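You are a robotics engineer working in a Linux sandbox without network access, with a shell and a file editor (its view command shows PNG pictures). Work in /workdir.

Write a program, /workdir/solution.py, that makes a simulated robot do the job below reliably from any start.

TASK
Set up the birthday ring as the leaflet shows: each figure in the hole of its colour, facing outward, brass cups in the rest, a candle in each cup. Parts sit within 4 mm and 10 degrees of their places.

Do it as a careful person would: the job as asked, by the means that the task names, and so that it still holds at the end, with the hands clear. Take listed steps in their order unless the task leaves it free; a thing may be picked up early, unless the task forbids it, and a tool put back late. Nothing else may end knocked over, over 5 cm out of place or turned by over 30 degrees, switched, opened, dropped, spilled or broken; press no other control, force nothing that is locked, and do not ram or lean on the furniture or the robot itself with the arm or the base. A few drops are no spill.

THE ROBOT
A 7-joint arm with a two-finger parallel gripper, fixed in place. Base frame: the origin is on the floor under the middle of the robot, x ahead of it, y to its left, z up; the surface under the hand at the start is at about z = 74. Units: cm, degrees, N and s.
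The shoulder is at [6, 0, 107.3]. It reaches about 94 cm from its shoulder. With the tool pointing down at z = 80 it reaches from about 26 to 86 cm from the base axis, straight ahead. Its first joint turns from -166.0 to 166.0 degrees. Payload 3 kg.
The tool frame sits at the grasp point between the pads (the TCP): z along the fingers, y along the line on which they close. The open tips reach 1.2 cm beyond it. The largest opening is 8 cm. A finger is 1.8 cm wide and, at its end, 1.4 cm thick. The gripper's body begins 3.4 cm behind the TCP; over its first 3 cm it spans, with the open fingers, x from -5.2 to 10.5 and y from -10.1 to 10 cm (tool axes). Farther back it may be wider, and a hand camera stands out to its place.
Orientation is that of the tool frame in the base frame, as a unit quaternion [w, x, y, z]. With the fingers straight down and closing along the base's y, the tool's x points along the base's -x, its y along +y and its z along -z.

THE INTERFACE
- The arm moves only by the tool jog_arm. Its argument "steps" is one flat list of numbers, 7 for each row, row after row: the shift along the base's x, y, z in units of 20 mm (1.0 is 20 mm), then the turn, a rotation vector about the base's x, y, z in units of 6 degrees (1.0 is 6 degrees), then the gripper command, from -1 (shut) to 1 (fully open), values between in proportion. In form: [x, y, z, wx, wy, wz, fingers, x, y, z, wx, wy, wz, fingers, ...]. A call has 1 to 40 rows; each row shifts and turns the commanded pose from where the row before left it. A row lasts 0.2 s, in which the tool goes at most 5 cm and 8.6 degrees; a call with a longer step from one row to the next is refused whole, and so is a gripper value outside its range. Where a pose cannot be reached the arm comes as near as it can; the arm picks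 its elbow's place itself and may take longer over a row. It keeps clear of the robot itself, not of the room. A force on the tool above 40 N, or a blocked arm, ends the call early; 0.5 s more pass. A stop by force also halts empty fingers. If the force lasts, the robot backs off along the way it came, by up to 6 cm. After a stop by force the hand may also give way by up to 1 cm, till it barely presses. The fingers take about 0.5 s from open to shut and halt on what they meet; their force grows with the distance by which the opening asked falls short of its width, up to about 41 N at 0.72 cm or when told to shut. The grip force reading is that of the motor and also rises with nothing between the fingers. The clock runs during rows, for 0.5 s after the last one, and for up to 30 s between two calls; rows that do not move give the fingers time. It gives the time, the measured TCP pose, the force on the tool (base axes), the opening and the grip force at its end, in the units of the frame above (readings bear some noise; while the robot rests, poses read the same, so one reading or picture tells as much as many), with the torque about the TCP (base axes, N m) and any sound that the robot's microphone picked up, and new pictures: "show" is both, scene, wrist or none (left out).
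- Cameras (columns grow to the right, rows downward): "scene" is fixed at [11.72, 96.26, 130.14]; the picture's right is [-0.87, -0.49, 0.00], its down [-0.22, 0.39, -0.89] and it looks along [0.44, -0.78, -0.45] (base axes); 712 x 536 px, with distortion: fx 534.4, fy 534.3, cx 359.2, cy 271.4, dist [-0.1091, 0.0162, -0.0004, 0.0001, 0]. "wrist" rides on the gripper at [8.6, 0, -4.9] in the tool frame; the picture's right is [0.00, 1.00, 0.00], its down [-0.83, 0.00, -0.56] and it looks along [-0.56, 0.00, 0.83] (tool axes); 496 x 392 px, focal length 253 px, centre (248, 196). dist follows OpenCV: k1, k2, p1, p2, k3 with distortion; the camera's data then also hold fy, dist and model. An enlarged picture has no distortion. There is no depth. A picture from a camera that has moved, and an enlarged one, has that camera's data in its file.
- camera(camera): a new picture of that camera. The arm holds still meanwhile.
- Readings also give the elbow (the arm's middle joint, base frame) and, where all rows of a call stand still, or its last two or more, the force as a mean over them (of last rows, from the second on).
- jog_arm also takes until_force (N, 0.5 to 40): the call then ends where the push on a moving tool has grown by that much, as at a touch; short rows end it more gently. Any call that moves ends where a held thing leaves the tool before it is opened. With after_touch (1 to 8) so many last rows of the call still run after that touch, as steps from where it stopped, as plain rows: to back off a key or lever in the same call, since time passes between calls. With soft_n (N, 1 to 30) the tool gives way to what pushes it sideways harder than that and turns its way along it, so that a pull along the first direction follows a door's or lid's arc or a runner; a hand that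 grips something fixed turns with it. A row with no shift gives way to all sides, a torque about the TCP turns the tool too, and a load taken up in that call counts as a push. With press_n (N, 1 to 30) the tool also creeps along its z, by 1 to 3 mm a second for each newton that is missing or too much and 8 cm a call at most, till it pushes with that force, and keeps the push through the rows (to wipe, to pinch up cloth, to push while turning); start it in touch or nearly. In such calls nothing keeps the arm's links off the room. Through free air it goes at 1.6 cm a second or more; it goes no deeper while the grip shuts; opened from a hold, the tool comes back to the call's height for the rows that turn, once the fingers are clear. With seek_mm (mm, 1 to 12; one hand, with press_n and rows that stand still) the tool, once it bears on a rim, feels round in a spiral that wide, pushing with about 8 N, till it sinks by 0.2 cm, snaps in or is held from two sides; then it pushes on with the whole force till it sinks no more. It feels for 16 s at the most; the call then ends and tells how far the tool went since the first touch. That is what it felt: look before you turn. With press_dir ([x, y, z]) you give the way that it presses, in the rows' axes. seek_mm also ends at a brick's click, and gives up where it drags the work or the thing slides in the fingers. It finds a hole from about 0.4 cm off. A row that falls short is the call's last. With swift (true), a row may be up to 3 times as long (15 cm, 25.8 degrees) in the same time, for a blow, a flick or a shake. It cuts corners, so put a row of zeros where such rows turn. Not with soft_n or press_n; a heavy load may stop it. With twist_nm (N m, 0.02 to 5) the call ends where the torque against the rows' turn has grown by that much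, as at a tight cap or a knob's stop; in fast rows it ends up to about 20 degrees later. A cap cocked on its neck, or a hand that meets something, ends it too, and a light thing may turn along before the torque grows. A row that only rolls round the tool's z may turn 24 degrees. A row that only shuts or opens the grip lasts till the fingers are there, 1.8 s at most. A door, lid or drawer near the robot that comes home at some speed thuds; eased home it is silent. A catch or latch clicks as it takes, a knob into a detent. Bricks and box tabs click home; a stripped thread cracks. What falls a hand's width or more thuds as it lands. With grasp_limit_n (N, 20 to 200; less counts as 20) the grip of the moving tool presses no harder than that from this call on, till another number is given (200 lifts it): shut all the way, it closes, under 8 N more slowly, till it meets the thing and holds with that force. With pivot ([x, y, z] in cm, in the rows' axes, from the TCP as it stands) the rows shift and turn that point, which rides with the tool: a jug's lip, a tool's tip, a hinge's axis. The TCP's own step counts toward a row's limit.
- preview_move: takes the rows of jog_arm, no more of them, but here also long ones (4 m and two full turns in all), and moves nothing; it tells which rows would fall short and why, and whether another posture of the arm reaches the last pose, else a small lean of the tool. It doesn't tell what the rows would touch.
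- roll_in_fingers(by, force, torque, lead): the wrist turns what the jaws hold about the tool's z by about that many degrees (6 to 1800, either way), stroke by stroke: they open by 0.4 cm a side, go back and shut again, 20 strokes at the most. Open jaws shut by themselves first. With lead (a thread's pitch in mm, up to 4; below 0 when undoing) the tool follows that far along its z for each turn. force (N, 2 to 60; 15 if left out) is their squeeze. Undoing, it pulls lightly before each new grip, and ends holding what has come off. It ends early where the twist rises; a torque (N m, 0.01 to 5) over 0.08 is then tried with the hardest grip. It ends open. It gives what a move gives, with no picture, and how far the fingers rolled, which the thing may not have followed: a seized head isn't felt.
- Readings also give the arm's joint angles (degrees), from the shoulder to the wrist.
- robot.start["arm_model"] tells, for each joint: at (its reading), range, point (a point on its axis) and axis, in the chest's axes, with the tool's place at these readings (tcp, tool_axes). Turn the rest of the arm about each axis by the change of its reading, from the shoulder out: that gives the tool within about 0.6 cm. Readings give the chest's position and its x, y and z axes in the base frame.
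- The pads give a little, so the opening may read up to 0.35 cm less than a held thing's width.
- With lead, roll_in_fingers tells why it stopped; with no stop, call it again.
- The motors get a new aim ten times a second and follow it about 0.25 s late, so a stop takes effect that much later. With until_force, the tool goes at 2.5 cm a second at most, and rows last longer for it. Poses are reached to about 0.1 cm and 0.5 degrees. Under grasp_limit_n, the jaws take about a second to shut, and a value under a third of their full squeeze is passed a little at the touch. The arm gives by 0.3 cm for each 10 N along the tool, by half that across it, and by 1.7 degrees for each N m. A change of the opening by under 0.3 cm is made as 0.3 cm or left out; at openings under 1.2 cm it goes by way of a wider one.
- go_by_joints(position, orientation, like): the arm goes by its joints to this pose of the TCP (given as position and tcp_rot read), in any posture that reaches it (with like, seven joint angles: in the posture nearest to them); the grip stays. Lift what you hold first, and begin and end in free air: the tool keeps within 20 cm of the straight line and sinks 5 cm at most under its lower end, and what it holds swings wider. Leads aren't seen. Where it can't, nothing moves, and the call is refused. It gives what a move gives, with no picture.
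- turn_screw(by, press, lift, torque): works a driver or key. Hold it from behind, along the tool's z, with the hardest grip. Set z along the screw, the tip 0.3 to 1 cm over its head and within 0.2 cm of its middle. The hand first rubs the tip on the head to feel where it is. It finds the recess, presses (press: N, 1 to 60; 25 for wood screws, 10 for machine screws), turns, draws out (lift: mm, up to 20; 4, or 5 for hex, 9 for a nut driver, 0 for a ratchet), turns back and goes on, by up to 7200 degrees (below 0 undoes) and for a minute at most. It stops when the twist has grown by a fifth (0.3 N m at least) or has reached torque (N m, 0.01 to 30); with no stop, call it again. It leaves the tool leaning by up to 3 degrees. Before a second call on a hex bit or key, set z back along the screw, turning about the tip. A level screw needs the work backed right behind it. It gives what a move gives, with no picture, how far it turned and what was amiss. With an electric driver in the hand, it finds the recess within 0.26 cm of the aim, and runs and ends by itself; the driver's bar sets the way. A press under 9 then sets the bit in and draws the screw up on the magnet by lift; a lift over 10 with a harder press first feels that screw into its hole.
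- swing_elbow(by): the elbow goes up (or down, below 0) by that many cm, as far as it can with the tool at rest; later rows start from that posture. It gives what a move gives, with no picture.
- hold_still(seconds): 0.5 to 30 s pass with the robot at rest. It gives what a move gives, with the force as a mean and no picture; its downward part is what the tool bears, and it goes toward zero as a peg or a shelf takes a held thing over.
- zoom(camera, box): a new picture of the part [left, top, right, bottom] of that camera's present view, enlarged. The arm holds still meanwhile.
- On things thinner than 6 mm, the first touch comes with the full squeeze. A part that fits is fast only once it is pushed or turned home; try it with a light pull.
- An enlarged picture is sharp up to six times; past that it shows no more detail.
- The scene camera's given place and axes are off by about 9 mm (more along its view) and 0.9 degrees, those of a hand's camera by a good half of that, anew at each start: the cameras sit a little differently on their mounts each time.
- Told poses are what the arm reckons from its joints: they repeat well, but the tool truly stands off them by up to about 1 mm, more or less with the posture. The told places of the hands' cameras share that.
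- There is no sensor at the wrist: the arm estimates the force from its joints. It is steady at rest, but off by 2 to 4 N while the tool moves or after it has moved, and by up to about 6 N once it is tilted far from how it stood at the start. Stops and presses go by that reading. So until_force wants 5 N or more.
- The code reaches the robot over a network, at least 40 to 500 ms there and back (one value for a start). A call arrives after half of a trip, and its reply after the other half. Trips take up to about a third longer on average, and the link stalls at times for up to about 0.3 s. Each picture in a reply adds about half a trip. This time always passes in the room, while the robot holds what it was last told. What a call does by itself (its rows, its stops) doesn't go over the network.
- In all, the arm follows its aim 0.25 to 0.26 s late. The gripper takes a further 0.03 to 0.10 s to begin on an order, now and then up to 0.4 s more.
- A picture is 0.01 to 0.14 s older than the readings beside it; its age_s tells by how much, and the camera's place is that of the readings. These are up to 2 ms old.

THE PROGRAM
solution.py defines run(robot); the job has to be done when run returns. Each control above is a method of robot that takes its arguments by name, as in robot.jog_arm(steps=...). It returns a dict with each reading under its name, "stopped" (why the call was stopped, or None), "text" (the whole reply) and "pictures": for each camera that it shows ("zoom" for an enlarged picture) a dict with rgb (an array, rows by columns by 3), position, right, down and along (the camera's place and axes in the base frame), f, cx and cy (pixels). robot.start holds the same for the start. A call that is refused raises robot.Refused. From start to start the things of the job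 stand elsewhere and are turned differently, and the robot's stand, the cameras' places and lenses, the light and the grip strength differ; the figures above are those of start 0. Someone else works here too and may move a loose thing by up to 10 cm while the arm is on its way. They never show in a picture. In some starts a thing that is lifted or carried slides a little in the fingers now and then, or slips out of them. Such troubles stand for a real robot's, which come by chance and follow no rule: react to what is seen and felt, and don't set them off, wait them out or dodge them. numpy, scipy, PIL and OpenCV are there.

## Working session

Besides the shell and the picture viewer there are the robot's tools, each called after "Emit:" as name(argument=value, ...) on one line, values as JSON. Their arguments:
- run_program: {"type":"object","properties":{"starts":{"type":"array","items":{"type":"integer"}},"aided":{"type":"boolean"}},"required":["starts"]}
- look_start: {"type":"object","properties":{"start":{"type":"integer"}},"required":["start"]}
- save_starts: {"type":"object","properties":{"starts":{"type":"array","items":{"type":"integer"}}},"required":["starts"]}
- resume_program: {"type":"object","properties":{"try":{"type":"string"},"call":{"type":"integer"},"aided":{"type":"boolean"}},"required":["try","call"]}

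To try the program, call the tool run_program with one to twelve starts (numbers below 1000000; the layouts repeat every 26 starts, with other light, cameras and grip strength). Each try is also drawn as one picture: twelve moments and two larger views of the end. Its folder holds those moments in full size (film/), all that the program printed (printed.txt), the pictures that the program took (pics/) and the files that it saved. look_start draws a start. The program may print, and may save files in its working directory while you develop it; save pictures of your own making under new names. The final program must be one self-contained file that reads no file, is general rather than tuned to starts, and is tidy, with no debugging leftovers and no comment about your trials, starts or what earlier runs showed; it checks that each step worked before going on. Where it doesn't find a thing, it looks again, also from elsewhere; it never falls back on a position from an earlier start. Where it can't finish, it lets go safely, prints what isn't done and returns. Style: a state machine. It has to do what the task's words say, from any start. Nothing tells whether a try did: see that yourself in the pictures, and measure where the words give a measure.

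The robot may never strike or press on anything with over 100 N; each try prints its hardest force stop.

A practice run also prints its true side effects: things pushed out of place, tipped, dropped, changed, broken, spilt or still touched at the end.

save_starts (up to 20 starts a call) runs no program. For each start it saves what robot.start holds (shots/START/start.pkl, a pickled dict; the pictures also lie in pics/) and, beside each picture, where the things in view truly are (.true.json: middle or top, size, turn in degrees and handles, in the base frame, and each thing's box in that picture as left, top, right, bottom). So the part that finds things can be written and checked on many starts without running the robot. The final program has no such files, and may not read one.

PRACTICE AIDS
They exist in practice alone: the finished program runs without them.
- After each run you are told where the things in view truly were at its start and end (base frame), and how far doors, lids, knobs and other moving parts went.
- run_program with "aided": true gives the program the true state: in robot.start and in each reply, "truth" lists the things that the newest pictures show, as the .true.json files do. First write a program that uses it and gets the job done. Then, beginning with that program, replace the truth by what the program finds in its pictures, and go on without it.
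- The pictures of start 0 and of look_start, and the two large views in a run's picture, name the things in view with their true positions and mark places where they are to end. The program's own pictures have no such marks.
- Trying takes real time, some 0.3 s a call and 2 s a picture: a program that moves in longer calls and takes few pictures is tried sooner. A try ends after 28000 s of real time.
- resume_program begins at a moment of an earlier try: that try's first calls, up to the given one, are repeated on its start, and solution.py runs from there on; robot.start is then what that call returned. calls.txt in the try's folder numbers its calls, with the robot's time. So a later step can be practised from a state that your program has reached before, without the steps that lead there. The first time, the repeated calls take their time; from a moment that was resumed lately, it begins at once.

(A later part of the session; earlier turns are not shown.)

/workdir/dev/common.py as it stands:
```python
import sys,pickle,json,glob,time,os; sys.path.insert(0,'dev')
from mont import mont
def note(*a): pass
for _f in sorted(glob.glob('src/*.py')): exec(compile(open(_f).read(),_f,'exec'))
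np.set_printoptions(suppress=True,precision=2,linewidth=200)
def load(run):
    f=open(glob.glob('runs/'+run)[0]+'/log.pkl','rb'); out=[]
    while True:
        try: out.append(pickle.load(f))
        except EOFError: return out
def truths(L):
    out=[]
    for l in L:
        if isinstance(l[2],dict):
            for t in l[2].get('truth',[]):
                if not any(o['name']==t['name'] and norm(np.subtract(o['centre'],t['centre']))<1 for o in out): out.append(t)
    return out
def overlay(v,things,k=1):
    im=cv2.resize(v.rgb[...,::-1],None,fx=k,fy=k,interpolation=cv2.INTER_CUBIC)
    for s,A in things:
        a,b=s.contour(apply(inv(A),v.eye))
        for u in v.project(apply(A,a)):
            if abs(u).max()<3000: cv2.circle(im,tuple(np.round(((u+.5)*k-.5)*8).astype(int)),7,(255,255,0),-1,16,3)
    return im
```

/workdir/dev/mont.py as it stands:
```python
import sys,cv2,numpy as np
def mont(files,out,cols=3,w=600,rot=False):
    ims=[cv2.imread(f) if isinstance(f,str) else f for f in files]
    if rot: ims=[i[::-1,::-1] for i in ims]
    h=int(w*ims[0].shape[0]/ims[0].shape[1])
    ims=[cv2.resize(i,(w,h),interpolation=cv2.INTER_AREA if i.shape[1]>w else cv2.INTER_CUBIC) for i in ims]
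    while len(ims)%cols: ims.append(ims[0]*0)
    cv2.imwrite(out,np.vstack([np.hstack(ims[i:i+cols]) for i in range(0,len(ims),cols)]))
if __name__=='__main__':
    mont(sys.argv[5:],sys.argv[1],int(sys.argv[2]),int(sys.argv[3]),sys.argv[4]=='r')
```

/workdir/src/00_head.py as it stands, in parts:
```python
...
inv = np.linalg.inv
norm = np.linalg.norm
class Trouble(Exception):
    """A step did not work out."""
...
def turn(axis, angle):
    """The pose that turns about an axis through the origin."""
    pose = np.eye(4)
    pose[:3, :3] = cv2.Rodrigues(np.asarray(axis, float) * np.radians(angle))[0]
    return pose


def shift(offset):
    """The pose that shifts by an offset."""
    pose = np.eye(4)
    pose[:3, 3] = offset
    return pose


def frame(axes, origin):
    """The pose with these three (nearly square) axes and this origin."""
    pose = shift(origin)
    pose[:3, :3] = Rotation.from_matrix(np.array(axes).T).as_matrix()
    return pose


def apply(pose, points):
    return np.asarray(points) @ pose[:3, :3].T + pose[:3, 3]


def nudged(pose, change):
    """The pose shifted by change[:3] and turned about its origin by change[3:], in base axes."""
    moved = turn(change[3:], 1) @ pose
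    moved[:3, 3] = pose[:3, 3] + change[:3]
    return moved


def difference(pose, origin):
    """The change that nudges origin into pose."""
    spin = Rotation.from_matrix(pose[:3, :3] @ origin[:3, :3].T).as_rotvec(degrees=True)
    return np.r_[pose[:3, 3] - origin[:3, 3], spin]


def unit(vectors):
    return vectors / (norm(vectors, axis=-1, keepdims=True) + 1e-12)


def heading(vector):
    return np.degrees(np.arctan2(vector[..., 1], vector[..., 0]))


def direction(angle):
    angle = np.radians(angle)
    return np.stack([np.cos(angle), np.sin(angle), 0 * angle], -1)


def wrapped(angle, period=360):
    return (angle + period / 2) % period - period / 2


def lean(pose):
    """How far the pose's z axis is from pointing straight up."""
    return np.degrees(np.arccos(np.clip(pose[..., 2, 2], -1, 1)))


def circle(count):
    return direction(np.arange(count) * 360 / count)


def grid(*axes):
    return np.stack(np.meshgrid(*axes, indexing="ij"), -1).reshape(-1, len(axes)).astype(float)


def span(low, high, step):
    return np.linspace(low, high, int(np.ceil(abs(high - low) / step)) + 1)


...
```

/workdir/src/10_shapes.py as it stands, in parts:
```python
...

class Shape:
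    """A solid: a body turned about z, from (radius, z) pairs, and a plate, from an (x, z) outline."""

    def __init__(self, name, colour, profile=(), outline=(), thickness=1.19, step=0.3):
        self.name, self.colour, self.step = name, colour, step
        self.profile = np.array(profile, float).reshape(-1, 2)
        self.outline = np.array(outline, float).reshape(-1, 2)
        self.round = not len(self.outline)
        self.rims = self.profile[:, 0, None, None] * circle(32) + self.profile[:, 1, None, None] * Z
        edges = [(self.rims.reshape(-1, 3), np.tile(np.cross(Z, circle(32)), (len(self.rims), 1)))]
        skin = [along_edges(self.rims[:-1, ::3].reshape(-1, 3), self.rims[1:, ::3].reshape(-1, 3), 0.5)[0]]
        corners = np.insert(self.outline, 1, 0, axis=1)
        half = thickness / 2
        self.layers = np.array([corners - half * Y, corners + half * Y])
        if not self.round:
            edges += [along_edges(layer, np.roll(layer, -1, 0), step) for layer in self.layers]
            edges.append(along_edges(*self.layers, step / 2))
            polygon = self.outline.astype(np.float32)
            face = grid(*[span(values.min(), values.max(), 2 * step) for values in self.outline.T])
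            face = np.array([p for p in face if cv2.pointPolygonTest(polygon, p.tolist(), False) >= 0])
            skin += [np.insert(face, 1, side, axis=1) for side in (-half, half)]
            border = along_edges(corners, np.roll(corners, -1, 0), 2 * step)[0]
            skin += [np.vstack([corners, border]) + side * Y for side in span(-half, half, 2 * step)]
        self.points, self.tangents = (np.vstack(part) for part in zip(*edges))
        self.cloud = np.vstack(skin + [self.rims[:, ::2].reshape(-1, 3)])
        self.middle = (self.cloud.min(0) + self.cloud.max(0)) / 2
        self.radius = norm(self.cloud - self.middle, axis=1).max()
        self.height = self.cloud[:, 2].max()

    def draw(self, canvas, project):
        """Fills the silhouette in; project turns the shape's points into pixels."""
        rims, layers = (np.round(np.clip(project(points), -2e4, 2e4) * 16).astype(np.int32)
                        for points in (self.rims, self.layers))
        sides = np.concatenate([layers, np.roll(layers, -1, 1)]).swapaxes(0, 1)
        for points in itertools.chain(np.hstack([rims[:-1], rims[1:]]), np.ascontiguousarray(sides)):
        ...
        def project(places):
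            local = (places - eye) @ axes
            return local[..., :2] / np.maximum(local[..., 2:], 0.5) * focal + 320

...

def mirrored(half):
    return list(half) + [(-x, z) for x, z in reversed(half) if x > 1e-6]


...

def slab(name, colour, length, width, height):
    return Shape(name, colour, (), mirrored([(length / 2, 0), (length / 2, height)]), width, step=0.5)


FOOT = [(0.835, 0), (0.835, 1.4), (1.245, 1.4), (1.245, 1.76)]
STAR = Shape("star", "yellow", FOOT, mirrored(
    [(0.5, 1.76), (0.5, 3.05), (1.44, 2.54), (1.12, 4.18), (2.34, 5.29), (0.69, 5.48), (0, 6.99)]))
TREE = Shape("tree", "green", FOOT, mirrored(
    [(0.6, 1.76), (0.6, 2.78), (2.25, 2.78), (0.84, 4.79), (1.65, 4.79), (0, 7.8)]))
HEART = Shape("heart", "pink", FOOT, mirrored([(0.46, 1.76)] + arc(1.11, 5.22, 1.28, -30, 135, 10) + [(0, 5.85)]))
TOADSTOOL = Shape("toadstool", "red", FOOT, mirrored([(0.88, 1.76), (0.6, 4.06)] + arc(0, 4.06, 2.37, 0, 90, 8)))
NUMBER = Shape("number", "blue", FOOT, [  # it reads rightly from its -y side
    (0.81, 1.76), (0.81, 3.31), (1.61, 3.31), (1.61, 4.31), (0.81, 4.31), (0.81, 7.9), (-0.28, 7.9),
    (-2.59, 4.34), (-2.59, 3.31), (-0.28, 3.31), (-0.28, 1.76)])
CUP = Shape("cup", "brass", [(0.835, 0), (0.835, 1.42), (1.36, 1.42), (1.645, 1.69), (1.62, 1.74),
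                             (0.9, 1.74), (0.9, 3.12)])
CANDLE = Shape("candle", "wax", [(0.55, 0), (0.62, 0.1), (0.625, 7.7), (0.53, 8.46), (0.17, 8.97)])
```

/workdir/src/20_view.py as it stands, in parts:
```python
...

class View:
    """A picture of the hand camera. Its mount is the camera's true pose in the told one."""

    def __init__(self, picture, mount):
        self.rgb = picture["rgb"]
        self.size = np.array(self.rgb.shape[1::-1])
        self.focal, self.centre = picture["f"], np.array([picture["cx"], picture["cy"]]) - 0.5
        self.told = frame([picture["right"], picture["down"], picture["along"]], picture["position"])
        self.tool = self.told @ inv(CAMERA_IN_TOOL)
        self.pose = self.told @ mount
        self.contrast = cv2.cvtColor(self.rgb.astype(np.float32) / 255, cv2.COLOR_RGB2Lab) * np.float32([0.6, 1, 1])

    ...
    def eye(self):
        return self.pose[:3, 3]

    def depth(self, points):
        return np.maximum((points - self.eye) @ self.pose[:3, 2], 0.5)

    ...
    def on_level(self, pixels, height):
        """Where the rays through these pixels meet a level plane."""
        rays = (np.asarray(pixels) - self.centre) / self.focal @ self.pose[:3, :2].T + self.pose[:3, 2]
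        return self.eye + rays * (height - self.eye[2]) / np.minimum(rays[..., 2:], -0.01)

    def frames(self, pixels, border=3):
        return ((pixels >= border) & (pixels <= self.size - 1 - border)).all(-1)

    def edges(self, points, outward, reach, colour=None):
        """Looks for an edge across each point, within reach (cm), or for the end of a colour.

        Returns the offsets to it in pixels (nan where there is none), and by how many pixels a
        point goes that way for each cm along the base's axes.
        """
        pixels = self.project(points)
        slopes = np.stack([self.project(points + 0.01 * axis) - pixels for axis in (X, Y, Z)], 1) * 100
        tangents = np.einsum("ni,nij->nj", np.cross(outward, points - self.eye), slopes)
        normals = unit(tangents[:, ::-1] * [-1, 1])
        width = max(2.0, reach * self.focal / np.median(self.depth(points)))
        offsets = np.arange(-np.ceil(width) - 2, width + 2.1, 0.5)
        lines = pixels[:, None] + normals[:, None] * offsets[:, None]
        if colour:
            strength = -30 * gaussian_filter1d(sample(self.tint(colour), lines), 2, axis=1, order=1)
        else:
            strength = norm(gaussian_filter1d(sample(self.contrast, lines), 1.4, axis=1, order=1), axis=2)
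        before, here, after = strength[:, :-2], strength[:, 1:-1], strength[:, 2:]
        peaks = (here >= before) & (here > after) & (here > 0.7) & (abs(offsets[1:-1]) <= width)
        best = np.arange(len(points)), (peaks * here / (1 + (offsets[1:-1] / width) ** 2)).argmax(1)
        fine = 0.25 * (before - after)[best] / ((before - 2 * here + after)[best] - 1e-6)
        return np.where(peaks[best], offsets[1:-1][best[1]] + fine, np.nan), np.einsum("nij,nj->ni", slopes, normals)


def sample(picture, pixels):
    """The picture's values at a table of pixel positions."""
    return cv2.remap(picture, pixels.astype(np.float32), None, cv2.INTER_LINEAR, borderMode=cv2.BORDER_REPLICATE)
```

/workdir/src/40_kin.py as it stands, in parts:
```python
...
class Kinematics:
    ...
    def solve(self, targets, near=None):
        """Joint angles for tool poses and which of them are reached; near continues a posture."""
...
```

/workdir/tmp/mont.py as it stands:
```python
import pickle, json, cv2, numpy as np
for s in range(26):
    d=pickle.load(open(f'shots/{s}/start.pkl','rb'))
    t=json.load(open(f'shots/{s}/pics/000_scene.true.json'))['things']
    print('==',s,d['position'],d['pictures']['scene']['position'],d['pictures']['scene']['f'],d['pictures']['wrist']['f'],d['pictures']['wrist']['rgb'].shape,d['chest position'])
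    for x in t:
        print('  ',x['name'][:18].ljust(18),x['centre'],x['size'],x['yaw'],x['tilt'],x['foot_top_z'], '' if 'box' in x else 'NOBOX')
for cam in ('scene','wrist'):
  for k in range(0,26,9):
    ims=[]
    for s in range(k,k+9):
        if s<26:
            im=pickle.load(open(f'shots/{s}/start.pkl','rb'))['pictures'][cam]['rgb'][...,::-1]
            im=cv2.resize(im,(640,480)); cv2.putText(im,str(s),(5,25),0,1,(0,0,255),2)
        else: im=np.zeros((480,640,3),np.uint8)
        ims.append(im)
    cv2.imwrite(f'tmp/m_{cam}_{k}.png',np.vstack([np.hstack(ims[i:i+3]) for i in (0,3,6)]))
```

View /workdir/tmp/a.png

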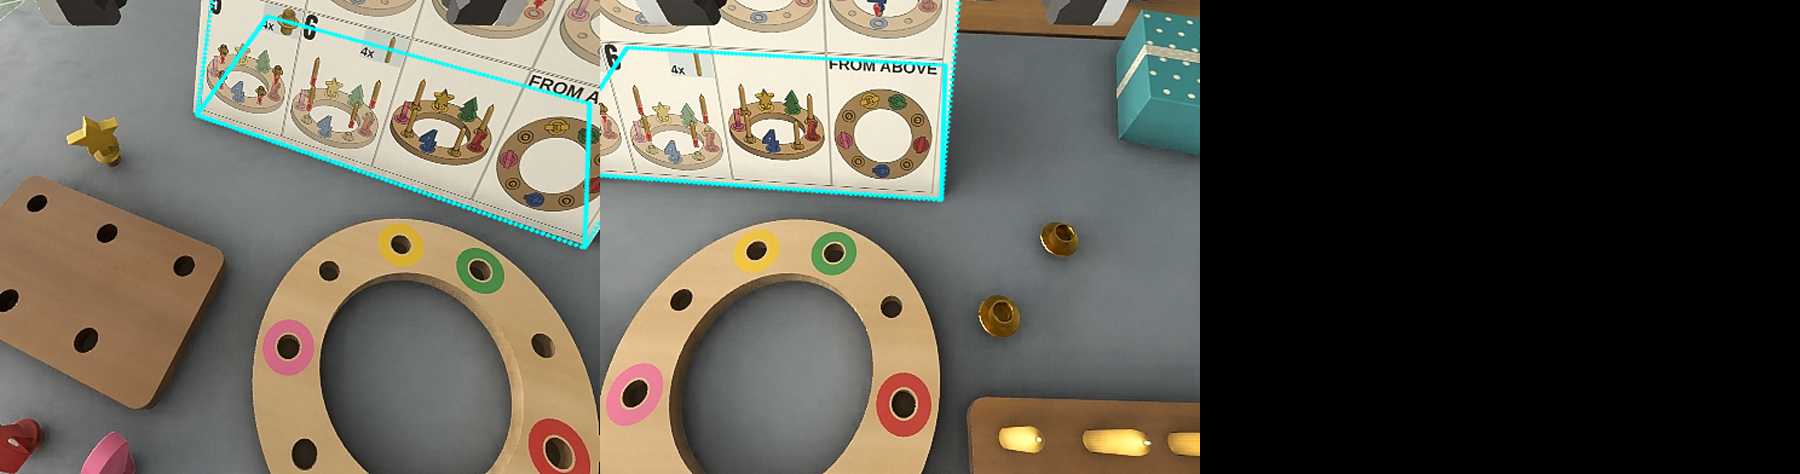

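```bash
cd /workdir; python3 - <<'E'
s=open('src/10_shapes.py').read()
s=s.replace('''        self.height = self.cloud[:, 2].max()
''','''        self.height = self.cloud[:, 2].max()
        pieces = list(np.hstack([self.rims[:-1], self.rims[1:]])) + [self.layers.reshape(-1, 3)] * (not self.round)
        self.boxes = np.array([(piece.min(0), piece.max(0)) for piece in pieces])

    def hides(self, eye, points):
        return behind(self.boxes, eye, points)
''')
s=s.replace('''class Shape:''','''def behind(boxes, eye, points, margin=0.12):
    """Which points are hidden from eye by boxes, each given by two opposite corners."""
    walls = (boxes + [[-margin], [margin]] - eye)[:, :, None] / (points - eye + 1e-9)
    entry, leave = walls.min(1).max(-1), walls.max(1).min(-1)
    return ((entry < leave) & (entry < 1) & (leave > 0)).any(0)


class Shape:''')
s=s.replace('''def mirrored(half):''','''class RingShape(Shape):
    """The ring, with its origin in the middle of its top and its x axis through the blue hole."""

    COLOURS = ("blue", None, "red", None, "green", "yellow", None, "pink", None)
    HOLES = 10 * circle(9)
    INNER, OUTER, THICKNESS = 7.5, 12.5, 2.06

    def __init__(self):
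        radii = span(self.INNER, self.OUTER, 0.3)
        super().__init__("ring", None, [(self.OUTER, -self.THICKNESS), (self.OUTER, 0)])
        self.cloud = (radii[:, None, None] * circle(240)).reshape(-1, 3)
        self.middle = np.zeros(3)
        circles = [(hole, 0.86, 16) for hole in self.HOLES] + [(0, self.INNER, 40), (0, self.OUTER, 60)]
        circles += [(hole, 1.975, 32) for hole, colour in zip(self.HOLES, self.COLOURS) if colour]
        self.points = np.vstack([centre + radius * circle(count) for centre, radius, count in circles])
        self.tangents = np.cross(Z, np.vstack([circle(count) for _, _, count in circles]))

    def contour(self, eye):
        return self.points, unit(np.cross(self.tangents, self.points - eye))

    def hides(self, eye, points):
        crossing = norm((eye + (points - eye) * eye[2] / (eye[2] - points[:, 2:]))[:, :2], axis=1)
        return (points[:, 2] < 0.1) & (crossing > self.INNER - 0.1) & (crossing < self.OUTER + 0.1)


class Thing:
    """A shape at a pose. A part that sits in the ring knows its hole."""

    def __init__(self, shape, pose):
        self.shape, self.pose, self.hole = shape, pose, None

    @property
    def middle(self):
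        return apply(self.pose, self.shape.middle)

    @property
    def cloud(self):
        return apply(self.pose, self.shape.cloud)


def mirrored(half):''')
s+='''FIGURES = (STAR, TREE, HEART, TOADSTOOL, NUMBER)
PARTS = {**dict.fromkeys(FIGURES, 1), CANDLE: 4, CUP: 4}
RING = RingShape()
LEAFLET = Shape("leaflet", None, (), [(0, 0), (19.3, 0), (18.6, 26.5)], thickness=42, step=0.25)
PEG = 1.4  # length of a figure's or a cup's peg
CUP_FLOOR = 1.7  # height at which a candle stands in its cup
BLOCK_FLOOR = 0.5  # height at which a part stands in a hole of a block


def finger_boxes(opening):
    """The pads and the fingers behind them, in the tool frame."""
    one = np.array([[(-0.9, 0, -0.6), (0.9, 1.4, 1.2)], [(-1, 0.6, -1.5), (1, 2.1, -0.6)],
                    [(-1.05, 1.1, -3.4), (1.05, 2.7, -1.5)]]) + opening / 2 * Y
    return np.vstack([one, np.sort(one * [1, -1, 1], axis=1)])
'''
s=s.replace("width, step=0.5)","width, step=0.25)").replace("def slab(name, colour, length","def slab(name, length").replace("Shape(name, colour, (), mirrored([(length","Shape(name, None, (), mirrored([(length")
open('src/10_shapes.py','w').write(s)

s=open('src/20_view.py').read()
s=s.replace('''class View:''','''COLOURS = {  # ranges of hue and of saturation
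    "blue": (200, 240, 0.3, 2), "green": (85, 155, 0.22, 2), "red": (-6, 15, 0.42, 2),
    "pink": (-45, -5, 0.2, 2), "yellow": (39.5, 66, 0.46, 2), "brass": (24, 58, 0.69, 2),
    "wax": (32.5, 62, 0.48, 0.86), "brown": (19, 33, 0.3, 0.72), "teal": (160, 198, 0.3, 2),
    "grey": (-360, 360, -1, 0.25)}


class View:''')
s=s.replace('''picture, mount):
        self.rgb = picture["rgb"]
''','''picture, mount, gains, opening):
        self.rgb, self.opening, self.tints = picture["rgb"], opening, {}
        self.hsv = cv2.cvtColor(cv2.GaussianBlur(self.rgb * np.float32(gains / 255), (0, 0), 0.7), cv2.COLOR_RGB2HSV)
''')
s=s.replace('''    def edges(self''','''    def shows(self, points, things=()):
        """Which points are in the picture, and hidden neither by the fingers nor by these things."""
        seen = self.frames(self.project(points), 5)
        to_tool = inv(self.tool)
        seen &= ~behind(finger_boxes(self.opening), apply(to_tool, self.eye), apply(to_tool, points))
        rays = unit(points - self.eye)
        for thing in things:
            if (norm(np.cross(rays, thing.middle - self.eye), axis=1) < thing.shape.radius + 0.5).any():
                to_thing = inv(thing.pose)
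                seen &= ~thing.shape.hides(apply(to_thing, self.eye), apply(to_thing, points))
        return seen

    def tint(self, colour):
        """How surely each pixel has the colour, from 0 to 1."""
        if colour not in self.tints:
            first, last, palest, fullest = COLOURS[colour]
            hue, saturation = self.hsv[..., 0], self.hsv[..., 1]
            within = np.minimum(((last - first) / 2 - abs(wrapped(hue - (first + last) / 2))) / 4,
                                np.minimum(saturation - palest, fullest - saturation) / 0.1)
            self.tints[colour] = np.clip(0.5 + within, 0, 1)
        return self.tints[colour]

    def silhouette(self, things):
        canvas = np.zeros(self.rgb.shape[:2], np.uint8)
        for thing in things:
            thing.shape.draw(canvas, lambda points: self.project(apply(thing.pose, points)))
        return canvas

    def outline(self, shape, pose, things):
        """The visible points of a shape's contour, and their outward directions."""
        centre = apply(pose, shape.middle)
        if not self.frames(self.project(centre), -1.5 * shape.radius * self.focal / self.depth(centre)):
            return np.empty((2, 0, 3))
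        points, outward = shape.contour(apply(inv(pose), self.eye))
        points, outward = apply(pose, points), outward @ pose[:3, :3].T
        seen = self.shows(points, things)
        return points[seen], outward[seen]

    def edges(self''')
open('src/20_view.py','w').write(s)
E
cat > src/30_fit.py <<'E'
# ---------------------------------------------------------------------------------- fitting

RESTING = np.array([3, 3, 0.04, 0.4, 0.4, 40])  # how far a pose may give: shifts, then turns
FREE = np.array([3, 3, 2, 30, 30, 40])


def robust_step(slopes, offsets, scales, weights, pull, stiffness):
    """The change that explains most offsets, against a spring that draws it towards pull."""
    change = np.zeros(slopes.shape[1])
    for widening in (3, 2, 1.4, 1, 1):
        weighted = slopes.T * weights / (1 + ((offsets - slopes @ change) / (widening * scales)) ** 2) ** 2
        change = np.linalg.solve(weighted @ slopes + stiffness, weighted @ offsets + stiffness @ pull)
    return change


def edge_terms(view, shape, pose, things, reach, colour=None):
    """Contour points with an edge near them: points, gradients, offsets, tolerances and weights."""
    points, outward = view.outline(shape, pose, things)
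    if len(points) < 8:
        return None
    offsets, gradients = view.edges(points, outward, reach, colour)
    found = np.isfinite(offsets)
    if colour and shape in FIGURES:
        found &= apply(inv(pose), points)[:, 2] > PEG - 0.05
    pixels_per_cm = norm(gradients, axis=1)
    weights = 25 / max(len(points), 50) / (0.3 + 0.008 * pixels_per_cm) ** 2
    return [values[found] for values in (points, gradients, offsets, 0.6 + 0.35 * reach * pixels_per_cm, weights)]


def fit(shape, guess, views, things, slack=RESTING, reach=0.8, pivot=None):
    """Moves a shape onto its contours in the views. Slack counts in the axes of pivot."""
    pivot = shift(apply(guess, shape.middle)) if pivot is None else pivot
    axes = np.kron(np.eye(2), pivot[:3, :3])
    stiffness = axes @ np.diag(1 / np.square(slack)) @ axes.T
    stages = [(r, shape.colour) for r in (1.4, 1.0, 0.8, 0.6, 0.4, 0.3) if r <= reach]
    moved, relative = pivot, inv(pivot) @ guess
    for stage in stages + [(0.2, None), (0.12, None), (0.06, None)]:
        terms = list(filter(None, (edge_terms(view, shape, moved @ relative, things, *stage) for view in views)))
        if not terms:
            break
        points, gradients, *rest = map(np.concatenate, zip(*terms))
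        slopes = np.hstack([gradients, np.radians(np.cross(points - moved[:3, 3], gradients))])
        moved = nudged(moved, robust_step(slopes, *rest, difference(pivot, moved), stiffness))
    return moved @ relative


def support(shape, pose, views, things, least=30):
    """The share of a shape's visible contour that the views bear out; nan if too little is in view."""
    votes = []
    for view in views:
        points, outward = view.outline(shape, pose, things)
        if len(points) < 8:
            continue
        offsets, gradients = view.edges(points, outward, 0.25)
        good = abs(offsets) < 0.7 + 0.045 * norm(gradients, axis=1)
        if shape.colour:
            inside = view.project(points[:, None] - outward[:, None] * np.array([[0.12], [0.25], [0.4]]))
            bare = (apply(inv(pose), points)[:, 2] < PEG) & (shape in FIGURES)
            good &= bare | (sample(view.tint(shape.colour), inside).max(1) > 0.3)
        votes.extend(good)
    return np.mean(votes) if len(votes) >= least else np.nan


def resting_turns(shape):
    """The ways in which a part rests on a level surface, from the best (upright) to the worst."""
    if shape is CUP:
        tilts = (0, 64.4, 117.6, 180)
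    elif shape is CANDLE:
        tilts = (0, 90)
    else:
        flat = 90 + np.degrees(np.arctan2(0.65, shape.height - FOOT[-1][1]))
        tilts = (0, flat, -flat) if shape is NUMBER else (0, flat)
    return [turn(X, tilt) for tilt in tilts]


def odd_turns(shape):
    """Ways in which a part may lean on something or lie on its edge."""
    if shape.round:
        return [turn(X, tilt) for tilt in (20, 45, 70, 90, 110, 145)]
    return [turn(X, tilt) for tilt in (-115, -70, 70, 115)] + [turn(Y, tilt) for tilt in (-120, -70, 70, 120, 180)]


def settled(shape, orientation, level):
    """The pose in which a shape, so turned, touches the level with its middle over the origin."""
    middle = apply(orientation, shape.middle)
    return shift([-middle[0], -middle[1], level - apply(orientation, shape.cloud)[:, 2].min()]) @ orientation


def guesses(shape, view, explained, stances):
    """For each patch of a shape's colour, the stances that cover it best, as (score, pose, pixel)."""
    mask = cv2.morphologyEx(np.uint8(view.tint(shape.colour) > 0.5) & ~explained, cv2.MORPH_OPEN, np.ones((3, 3)))
    _, labels, boxes, centres = cv2.connectedComponentsWithStats(cv2.morphologyEx(mask, cv2.MORPH_CLOSE, np.ones((3, 3))))
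    for label in range(1, len(boxes)):
        scale = view.depth(view.on_level(centres[label], stances[0][2, 3])) / view.focal
        if not 2 < boxes[label, 4] * scale ** 2 < 70:
            continue
        zoom = 6 * scale
        pad = int(9 * shape.radius)
        corner = boxes[label, :2] - pad / zoom
        patch = cv2.warpAffine(np.float32(labels == label), np.c_[np.eye(2), -corner] * zoom,
                               tuple(int(side * zoom) + 2 * pad + 1 for side in boxes[label, 2:4]))
        ranked = []
        for stance in stances:
            height = apply(stance, shape.middle)[2]
            pose = shift(view.on_level(centres[label], height) * [1, 1, 0]) @ stance
            stencil = shape.draw(np.zeros((2 * pad + 1,) * 2, np.uint8),
                                 lambda points: (view.project(apply(pose, points)) - centres[label]) * zoom + pad)
            halo = cv2.dilate(stencil, np.ones((7, 7)))
            _, score, _, spot = cv2.minMaxLoc(cv2.matchTemplate(patch, np.float32(2 * stencil) - halo, cv2.TM_CCORR))
            pixel = corner + (np.array(spot) + pad) / zoom
            ranked.append((score / stencil.sum(), shift(view.on_level(pixel, height) * [1, 1, 0]) @ stance, pixel))
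        yield from sorted(ranked, key=lambda guess: -guess[0])[:2 if shape.round else 4]


def search(shape, count, views, world, odd=False):
    """Looks for up to count more parts of a shape, and adds them to the world."""
    turns = odd_turns(shape) + resting_turns(shape) if odd else resting_turns(shape)
    stances = []
    for orientation in turns:
        upright = abs(orientation[2, 2]) > 0.999
        level = world.table + (1 if odd else BLOCK_FLOOR * (shape is CANDLE and upright))
        full = 360 if not upright or shape is NUMBER else 1 if shape.round else 180
        stances += [settled(shape, turn(Z, yaw) @ orientation, level) for yaw in range(0, full, 18)]
    candidates = []
    for view in views:
        explained = cv2.dilate(view.silhouette(world.parts), np.ones((5, 5)))
        candidates += [guess for guess in guesses(shape, view, explained, stances) if guess[0] > 0.35]
    results = []
    for _, pose, _ in sorted(candidates, key=lambda guess: -guess[0])[:30 + 15 * count]:
        middle = apply(pose, shape.middle)
        if world.has_room(shape, pose) and sum(norm(apply(p, shape.middle) - middle) < 2.5 for _, p in results) < 8:
            for _ in range(1 + odd):
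                pose = fit(shape, pose, views, world.things, FREE if odd else RESTING, 1.4 if odd else 0.8)
            results.append((np.nan_to_num(support(shape, pose, views, world.things)), pose))
    for score, pose in sorted(results, key=lambda result: -result[0]):
        if count and score > 0.66 and world.has_room(shape, pose):
            note('found', shape.name, score, apply(pose, shape.middle), lean(pose), heading(pose[:3, 0]), odd)
            world.parts.append(Thing(shape, pose))
            count -= 1
        elif world.has_room(shape, pose) and score > 0.45: note('  passed', shape.name, score, apply(pose, shape.middle), lean(pose))


def spot_ring(view, height):
    """The ring's pose from the pattern of its coloured holes in one view, or None."""
    marks = []
    for hole, colour in zip(RING.HOLES, RING.COLOURS):
        if colour:
            outlines = cv2.findContours(np.uint8(view.tint(colour) > 0.5), cv2.RETR_EXTERNAL, cv2.CHAIN_APPROX_NONE)[0]
            for outline in outlines:
                flat = np.float32(view.on_level(outline[:, 0], height)[:, :2])
                centre, radius = cv2.minEnclosingCircle(flat)
                if 1.4 < radius < 2.7 and cv2.contourArea(flat) > 2.2 * radius ** 2:
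                    marks.append((hole, np.array([*centre, height])))
    best, most = None, 2.5
    for (hole, place), (other_hole, other_place) in itertools.combinations(marks, 2):
        spin = turn(Z, heading(other_place - place) - heading(other_hole - hole))
        pose = shift((place + other_place - apply(spin, hole + other_hole)) / 2) @ spin
        misses = np.array([norm(apply(pose, h) - p) for h, p in marks])
        score = (1 - misses[misses < 1.5] / 10).sum()
        if score > most:
            best, most = pose, score
    return best


def calibrate(views, ring):
    """The camera's mount and the ring's pose that agree with views of the ring from several sides."""
    mount = np.eye(4)
    stiffness = np.diag(1 / np.square([9, 9, 9, 0.05, 0.05, 30, 1, 1, 1, 2, 2, 2]))
    rings = [fit(RING, ring if (seen := spot_ring(view, ring[2, 3])) is None else seen, [view], (),
                 [3, 3, 3, 1, 1, 9], 0.4) for view in views]
    for reach in (0.1, 0.1, 0.1, 0.2, 0.12, 0.06):
        rows = []
        for view, own in zip(views, rings):
            terms = edge_terms(view, RING, own, (), reach)
            if terms:
                points, gradients, offsets, scales, weights = terms
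                moved = apply(ring @ inv(own), points)
                rows.append((view, moved, gradients, offsets))
    return mount, ring
E
python3 - <<'E'
s=open('/workdir/src/30_fit.py').read()
s=s[:s.index("def calibrate(")]+'''def calibrate(views, height):
    """The camera's mount and the ring's pose that agree with views of the ring from several sides."""
    sightings = []
    for view in views:
        ring = spot_ring(view, height)
        if ring is not None:
            ring = fit(RING, ring, [view], (), [3, 3, 3, 3, 3, 9], 0.6)
            if support(RING, ring, [view], ()) > 0.6:
                sightings.append((view, ring, view.project(apply(ring, RING.HOLES))))
    if len(sightings) < 4:
        raise Trouble("the ring was seen from too few sides")
    first = sightings[0][1]

    def poses(values):
        return nudged(np.eye(4), values[:6]), shift(values[6:9]) @ turn(Z, values[9])

    def misses(values):
        mount, ring = poses(values)
        for view in views:
            view.pose = view.told @ mount
        return np.ravel([view.project(apply(ring, RING.HOLES)) - seen for view, _, seen in sightings])

    best = least_squares(misses, np.r_[np.zeros(6), first[:3, 3], heading(first[:3, 0])], loss="soft_l1", f_scale=0.5)
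    note('calibration', len(sightings), best.x, np.mean(abs(best.fun)), abs(best.fun).max())
    if np.median(abs(misses(best.x))) > 1:
        raise Trouble("the views of the ring do not agree")
    return poses(best.x)


def colour_gains(views, ring):
    """Gains for red, green and blue that give the ring's bare wood its usual colour."""
    bare = apply(ring @ turn(Z, 20), RING.HOLES)
    wood = np.median(np.vstack([sample(view.rgb, view.project(bare)[None])[0] for view in views]), axis=0)
    gains = np.array([1, 0.84, 0.625]) / wood
    return gains / gains[1]


def find_leaflet(views, ring, table):
    """The pose at which the leaning sheet stands out best from its surroundings, or None."""
    up = unit(np.array([18.6, 0, 26.5]))
    border = np.array([y * Y for y in span(-19, 19, 3.5)] + [s * 21 * Y + h * up for s in (-1, 1) for h in (3, 7, 11, 15)])
    inward = np.where(border[:, 2:] > 0, -np.sign(border[:, 1:2]) * Y, up)
    whiteness = [np.log(20 + np.float32(cv2.morphologyEx(view.rgb.min(2), cv2.MORPH_CLOSE, np.ones((21, 21)))))
                 for view in views]

    def scores(places, width):
        along, across = direction(places[:, 2])[:, None], direction(places[:, 2] + 90)[:, None]
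        sides = [places[:, None] * [1, 1, 0] + p[:, :1] * along + p[:, 1:2] * across + (p[:, 2:] + table) * Z
                 for p in (border + width * inward, border - width * inward)]
        total, count = 0, 0
        for view, white in zip(views, whiteness):
            inner, outer = (view.project(side) for side in sides)
            seen = view.frames(inner) & view.frames(outer)
            total += seen * np.clip(sample(white, inner) - sample(white, outer), -0.3, 0.3)
            count += seen
        return (total / np.maximum(count, 1)).mean(1)

    places = grid(span(-40, 40, 2.5), span(-40, 40, 2.5), span(-56, 56, 7)) + [*ring[:2, 3], heading(ring[:3, 3])]
    for width in (2.0, 1.0, 0.5, 0.25):
        rated = scores(places, width)
        best = places[rated > rated.max() - 0.003]
        best = best[norm(best - np.median(best, axis=0), axis=1).argmin()]
        places = best + grid(*[span(-1, 1, 0.25)] * 3) * [width, width, 3 * width]
    note('leaflet', best, rated.max())
    return shift([*best[:2], table]) @ turn(Z, best[2]) if rated.max() > 0.08 else None


def mosaic(views, colour, cells, height):
    """Which cells of a level grid have the colour in most views that frame them."""
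    votes = 0
    for view in views:
        pixels = view.project(cells + height * Z)
        votes += view.frames(pixels) * (sample(view.tint(colour), pixels) - 0.45)
    return np.uint8(votes > 0)


def find_slabs(views, name, colour, height, cells, table):
    """Box-like things of a colour and a height that lie on the table."""
    disc = cv2.getStructuringElement(cv2.MORPH_ELLIPSE, (7, 7))
    top, foot = (cv2.morphologyEx(mosaic(views, colour, cells, table + level), cv2.MORPH_CLOSE, disc)
                 for level in (height, 0))
    solid = cv2.morphologyEx(top & foot, cv2.MORPH_OPEN, disc, iterations=2)
    for outline in cv2.findContours(solid, cv2.RETR_LIST, cv2.CHAIN_APPROX_NONE)[0]:
        flat = np.float32(cells[outline[:, 0, 1], outline[:, 0, 0], :2])
        centre, sides, angle = cv2.minAreaRect(flat)
        if max(sides) < 27 and min(sides) < 18 and cv2.contourArea(flat) > 60:
            note(name, np.array(centre), np.array(sides), angle)
            yield Thing(slab(name, sides[0] + 0.3, sides[1] + 0.3, height), shift([*centre, table]) @ turn(Z, angle))


class World:
    """What is known to be on the table."""

    def __init__(self, ring):
        self.ring = Thing(RING, ring)
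        self.table = ring[2, 3] - RING.THICKNESS
        self.parts, self.fixtures = [], []
        self.spots = np.empty((0, 3))

    @property
    def things(self):
        return [self.ring] + self.fixtures + self.parts

    def besides(self, *left_out):
        return [thing for thing in self.things if thing not in left_out]

    def missing(self, shape):
        return PARTS[shape] - sum(part.shape is shape for part in self.parts)

    def has_room(self, shape, pose):
        """Whether a part could be there: on the table, apart from the others, not behind the leaflet."""
        middle = apply(pose, shape.middle)
        if not -0.5 < apply(pose, shape.cloud)[:, 2].min() - self.table < 3:
            return False
        if any(thing.shape is LEAFLET and (abs(apply(inv(thing.pose), middle)[:2] - [30, 0]) < [29, 21]).all()
               for thing in self.fixtures):
            return False
        return all(norm(part.middle - middle) > 2 for part in self.parts)

    def chart(self, views):
        """Finds the leaflet, the blocks and the present, and spots well inside the bare table top."""
        side = span(-70, 70, 0.5)
        cells = grid(side, side, [0]).reshape(len(side), -1, 3) + self.ring.middle * [1, 1, 0]
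        leaflet = find_leaflet(views, self.ring.pose, self.table)
        self.fixtures = [] if leaflet is None else [Thing(LEAFLET, leaflet)]
        self.fixtures += find_slabs(views, "block", "brown", 2.05, cells, self.table)
        self.fixtures += find_slabs(views, "present", "teal", 7.1, cells, self.table)
        bare = cv2.erode(mosaic(views, "grey", cells, self.table), np.ones((3, 3)))
        _, labels, boxes, _ = cv2.connectedComponentsWithStats(bare)
        if len(boxes) > 1:
            room = cv2.distanceTransform(np.uint8(labels == 1 + boxes[1:, 4].argmax()), cv2.DIST_L2, 3) / 2
            self.spots = cells[::10, ::10][room[::10, ::10] > 6]

    def complete(self, views):
        """Searches the views for the parts that are missing."""
        for odd in (False, True):
            for shape in PARTS:
                if self.missing(shape):
                    search(shape, self.missing(shape), views, self, odd)
'''
open('/workdir/src/30_fit.py','w').write(s)
E
cat > dev/t_survey.py <<'E'
exec(open('dev/common.py').read())
def note(*a):
    if a[0]!='found': print(*[round(float(x),2) if isinstance(x,(float,np.floating)) else x for x in a])
    else: SC.append(a[2])
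for s in map(int,sys.argv[1:]):
    SC=[];t0=time.time()
    L=load(f'008_start{s}'); T=truths(L); pics=[l[2]['pictures']['zoom'] for l in L if l[0]=='zoom']
    vs=[View(p,np.eye(4),np.ones(3),8) for p in pics]
    mount,ring=calibrate(vs,76); g=colour_gains(vs[:3],ring); print(s,g,time.time()-t0)
    vs=[View(p,mount,g,8) for p in pics[-11:]]
    w=World(ring); w.chart(vs); t1=time.time(); w.complete(vs); print('times',t1-t0,time.time()-t1,len(w.spots),len(w.parts))
    print([(t['name'],t['centre'][:2],t['yaw']) for t in T if t['size'][0]>19])
    for p,sc in zip(w.parts,SC):
        t=min(T,key=lambda t:norm(t['centre']-p.middle)); print(p.shape.name[:4],'%.2f'%sc,(p.middle-t['centre'])[:2],'' if p.shape.round else round(wrapped(heading(p.pose[:3,0])-t['yaw'])),end='; ')
    print()
E
python3 dev/t_survey.py 24 20 12 6
```

```text
calibration 8 [  -0.45    0.12   -0.48    0.13    0.17    0.07   64.02   13.5    76.14 -177.64] 0.14 0.48
24 [0.99 1.   1.02] 0.5956239700317383
leaflet [80.64 22.25 -0.35] 0.23
block [64.27 80.25] [11.5  6.5] -0.0
block [60.27 42.25] [21.5 12.5] 90.0
block [ 57.77 -12.75] [22.5 12.5] 90.0
present [ 92.89 -28.72] [20.26 11.54] 74.05
  passed star 0.47 [13.16 76.96 75.1 ] 97.12
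  passed candle 0.52 [24.57 95.63 74.7 ] 89.91
  passed candle 0.5 [24.64 94.52 74.7 ] 90.05
  passed cup 0.59 [69.39 -3.74 75.66] 118.09
  passed cup 0.57 [69.58 -3.79 75.57] 64.29
  passed cup 0.56 [73.3  17.92 75.62] 179.96
  passed cup 0.56 [69.58 -3.78 75.58] 64.23
  passed cup 0.55 [69.31 -3.88 75.68] 117.71
  passed cup 0.54 [69.32 -3.71 75.66] 117.91
  passed cup 0.51 [22.67 83.74 75.51] 64.4
  passed cup 0.47 [22.5  83.85 75.6 ] 117.57
  passed cup 0.45 [69.3  -3.62 75.69] 117.54
times 1.7513585090637207 17.866086959838867 82 13
[('birthday ring', [64.2, 13.4], -88.0), ('candle block', [57.9, -12.8], -87.0), ('leaflet', [90.3, 22.0], -90.0), ('figure block', [60.5, 42.0], -90.0), ('wrapped present', [94.5, -29.5], -101.0)]
star 0.91 [-0.17  0.07] -180; tree 0.89 [-0.15  0.08] -1; hear 0.97 [-0.11  0.1 ] 0; toad 0.95 [-0.18  0.07] 0; numb 0.96 [-0.19  0.1 ] -1; cand 0.95 [-0.09  0.18] ; cand 0.93 [-0.15  0.15] ; cand 0.93 [-0.13  0.12] ; cand 0.92 [-0.18  0.16] ; cup 1.00 [-0.09  0.15] ; cup 0.91 [-0.17  0.09] ; cup 0.91 [-0.12  0.08] ; cup 0.94 [-0.16  0.17] ; 
calibration 6 [  -0.04    0.24   -0.11   -0.42    0.24    0.15   49.05   61.73   76.19 -138.35] 0.17 0.71
20 [1.   1.   0.97] 0.5168397426605225
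leaflet [64.18 69.36 43.66] 0.18
block [62.55 37.23] [12.02 22.63] 45.0
block [46.05 -0.27] [16. 19.] 90.0
block [22.68 73.11] [12.73 21.57] 45.0
block [-16.7   87.98] [11.5  8.5] 90.0
  passed candle 0.47 [-37.75  80.8   74.76] 89.92
  passed cup 0.58 [74.23 26.58 75.61] 117.76
  passed cup 0.54 [74.21 26.75 75.57] 64.22
  passed cup 0.51 [46.49 24.6  75.56] 64.24
  passed cup 0.5 [46.34 24.29 75.64] 117.77
  passed cup 0.48 [46.44 24.6  75.56] 64.35
  passed cup 0.48 [74.19 26.75 75.58] 64.18
  passed cup 0.47 [46.28 24.42 75.71] 117.79
  passed cup 0.59 [74.17 26.53 76.08] 52.22
  passed cup 0.58 [73.95 26.57 76.03] 118.33
times 1.5989289283752441 13.394341230392456 87 12
[('birthday ring', [49.1, 61.7], -48.0), ('figure block', [22.7, 73.2], -45.0), ('leaflet', [70.9, 75.7], -46.0), ('candle block', [62.6, 37.1], -45.0)]
star 0.84 [-0.07  0.04] 1; tree 0.93 [-0.03  0.07] 178; hear 1.00 [-0.05 -0.03] 1; toad 0.88 [-0.04  0.12] 179; numb 0.93 [0.03 0.09] -2; cand 0.88 [-0.    0.03] ; cand 0.85 [-0.1   0.06] ; cand 0.84 [-0.1   0.03] ; cand 0.83 [-0.08  0.06] ; cup 0.83 [-0.05  0.06] ; cup 0.82 [-0.09  0.07] ; cup 0.90 [-0.01 -0.02] ; 
calibration 8 [  0.31   0.25  -0.78  -0.37   0.05   0.14  66.68  19.2   76.23 174.77] 0.09 0.41
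12 [1.01 1.   0.98] 0.4536752700805664
leaflet [82.93 23.45 -0.93] 0.22
block [ 60.68 -10.05] [22.5 12. ] 90.0
block [59.13 45.96] [21.83 13.78] 85.43
present [ 94.15 -24.29] [19.68 13.01] 79.7
  passed candle 0.48 [23.04 92.93 74.8 ] 90.05
  passed cup 0.66 [79.86 -5.71 75.68] 64.14
  passed cup 0.63 [79.97 -5.72 75.6 ] 64.06
  passed cup 0.6 [79.72 -5.69 75.73] 117.89
  passed cup 0.56 [79.96 -5.54 75.58] 64.26
  passed cup 0.48 [ 49.21 -12.8   75.57] 64.32
  passed cup 0.46 [30.59 93.99 75.69] 117.62
  passed cup 0.47 [ 6.36 78.01 76.08] 67.81
  passed cup 0.47 [30.71 90.52 78.37] 12.62
times 1.4333300590515137 17.489137887954712 93 13
[('birthday ring', [66.7, 19.3], -95.0), ('figure block', [58.7, 46.1], -95.0), ('leaflet', [92.2, 23.3], -91.0), ('candle block', [60.5, -10.2], -90.0), ('wrapped present', [94.5, -24.5], -101.0)]
star 0.94 [0.01 0.06] 0; tree 0.98 [-0.02  0.01] -179; hear 0.99 [ 0.06 -0.03] 0; toad 0.91 [-0.  0.] -179; numb 0.81 [-0.   -0.08] 0; cand 0.97 [ 0.07 -0.03] ; cand 0.96 [ 0.02 -0.04] ; cand 0.95 [-0.01 -0.03] ; cand 0.92 [ 0.04 -0.02] ; cup 1.00 [ 0.1  -0.07] ; cup 0.85 [ 0.07 -0.  ] ; cup 1.00 [ 0.04 -0.1 ] ; cup 0.92 [0.01 0.06] ; 
calibration 7 [-0.64 -0.24 -0.31  0.22 -0.11 -0.12 71.43 21.02 76.2  -1.35] 0.11 0.38
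6 [1.03 1.   0.97] 0.44561290740966797
leaflet [85.93 19.4   0.15] 0.19
block [60.43 47.02] [21. 12.] 90.0
block [58.84 -7.07] [22.74 12.42] 85.6
present [ 93.76 -24.13] [20.74 12.85] 75.96
  passed candle 0.52 [ 21.57 104.73  74.76] 90.01
  passed cup 0.5 [62.25 17.82 75.68] 0.03
times 1.4389433860778809 13.159188747406006 93 13
[('birthday ring', [71.5, 21.0], 89.0), ('candle block', [58.9, -7.1], -94.0), ('leaflet', [95.4, 19.5], -90.0), ('figure block', [60.5, 47.0], -90.0), ('wrapped present', [94.5, -24.5], -101.0)]
star 0.94 [-0.11  0.14] -179; tree 0.99 [-0.13  0.13] -2; hear 0.99 [-0.07  0.08] -180; toad 0.91 [-0.08  0.11] 0; numb 0.98 [-0.12  0.06] 0; cand 0.93 [-0.07  0.1 ] ; cand 0.92 [-0.14  0.06] ; cand 0.89 [-0.07  0.04] ; cand 0.86 [-0.13  0.03] ; cup 0.96 [-0.08  0.06] ; cup 0.96 [-0.07  0.07] ; cup 0.88 [-0.03  0.  ] ; cup 0.82 [ 0.02 -0.  ] ; 
```

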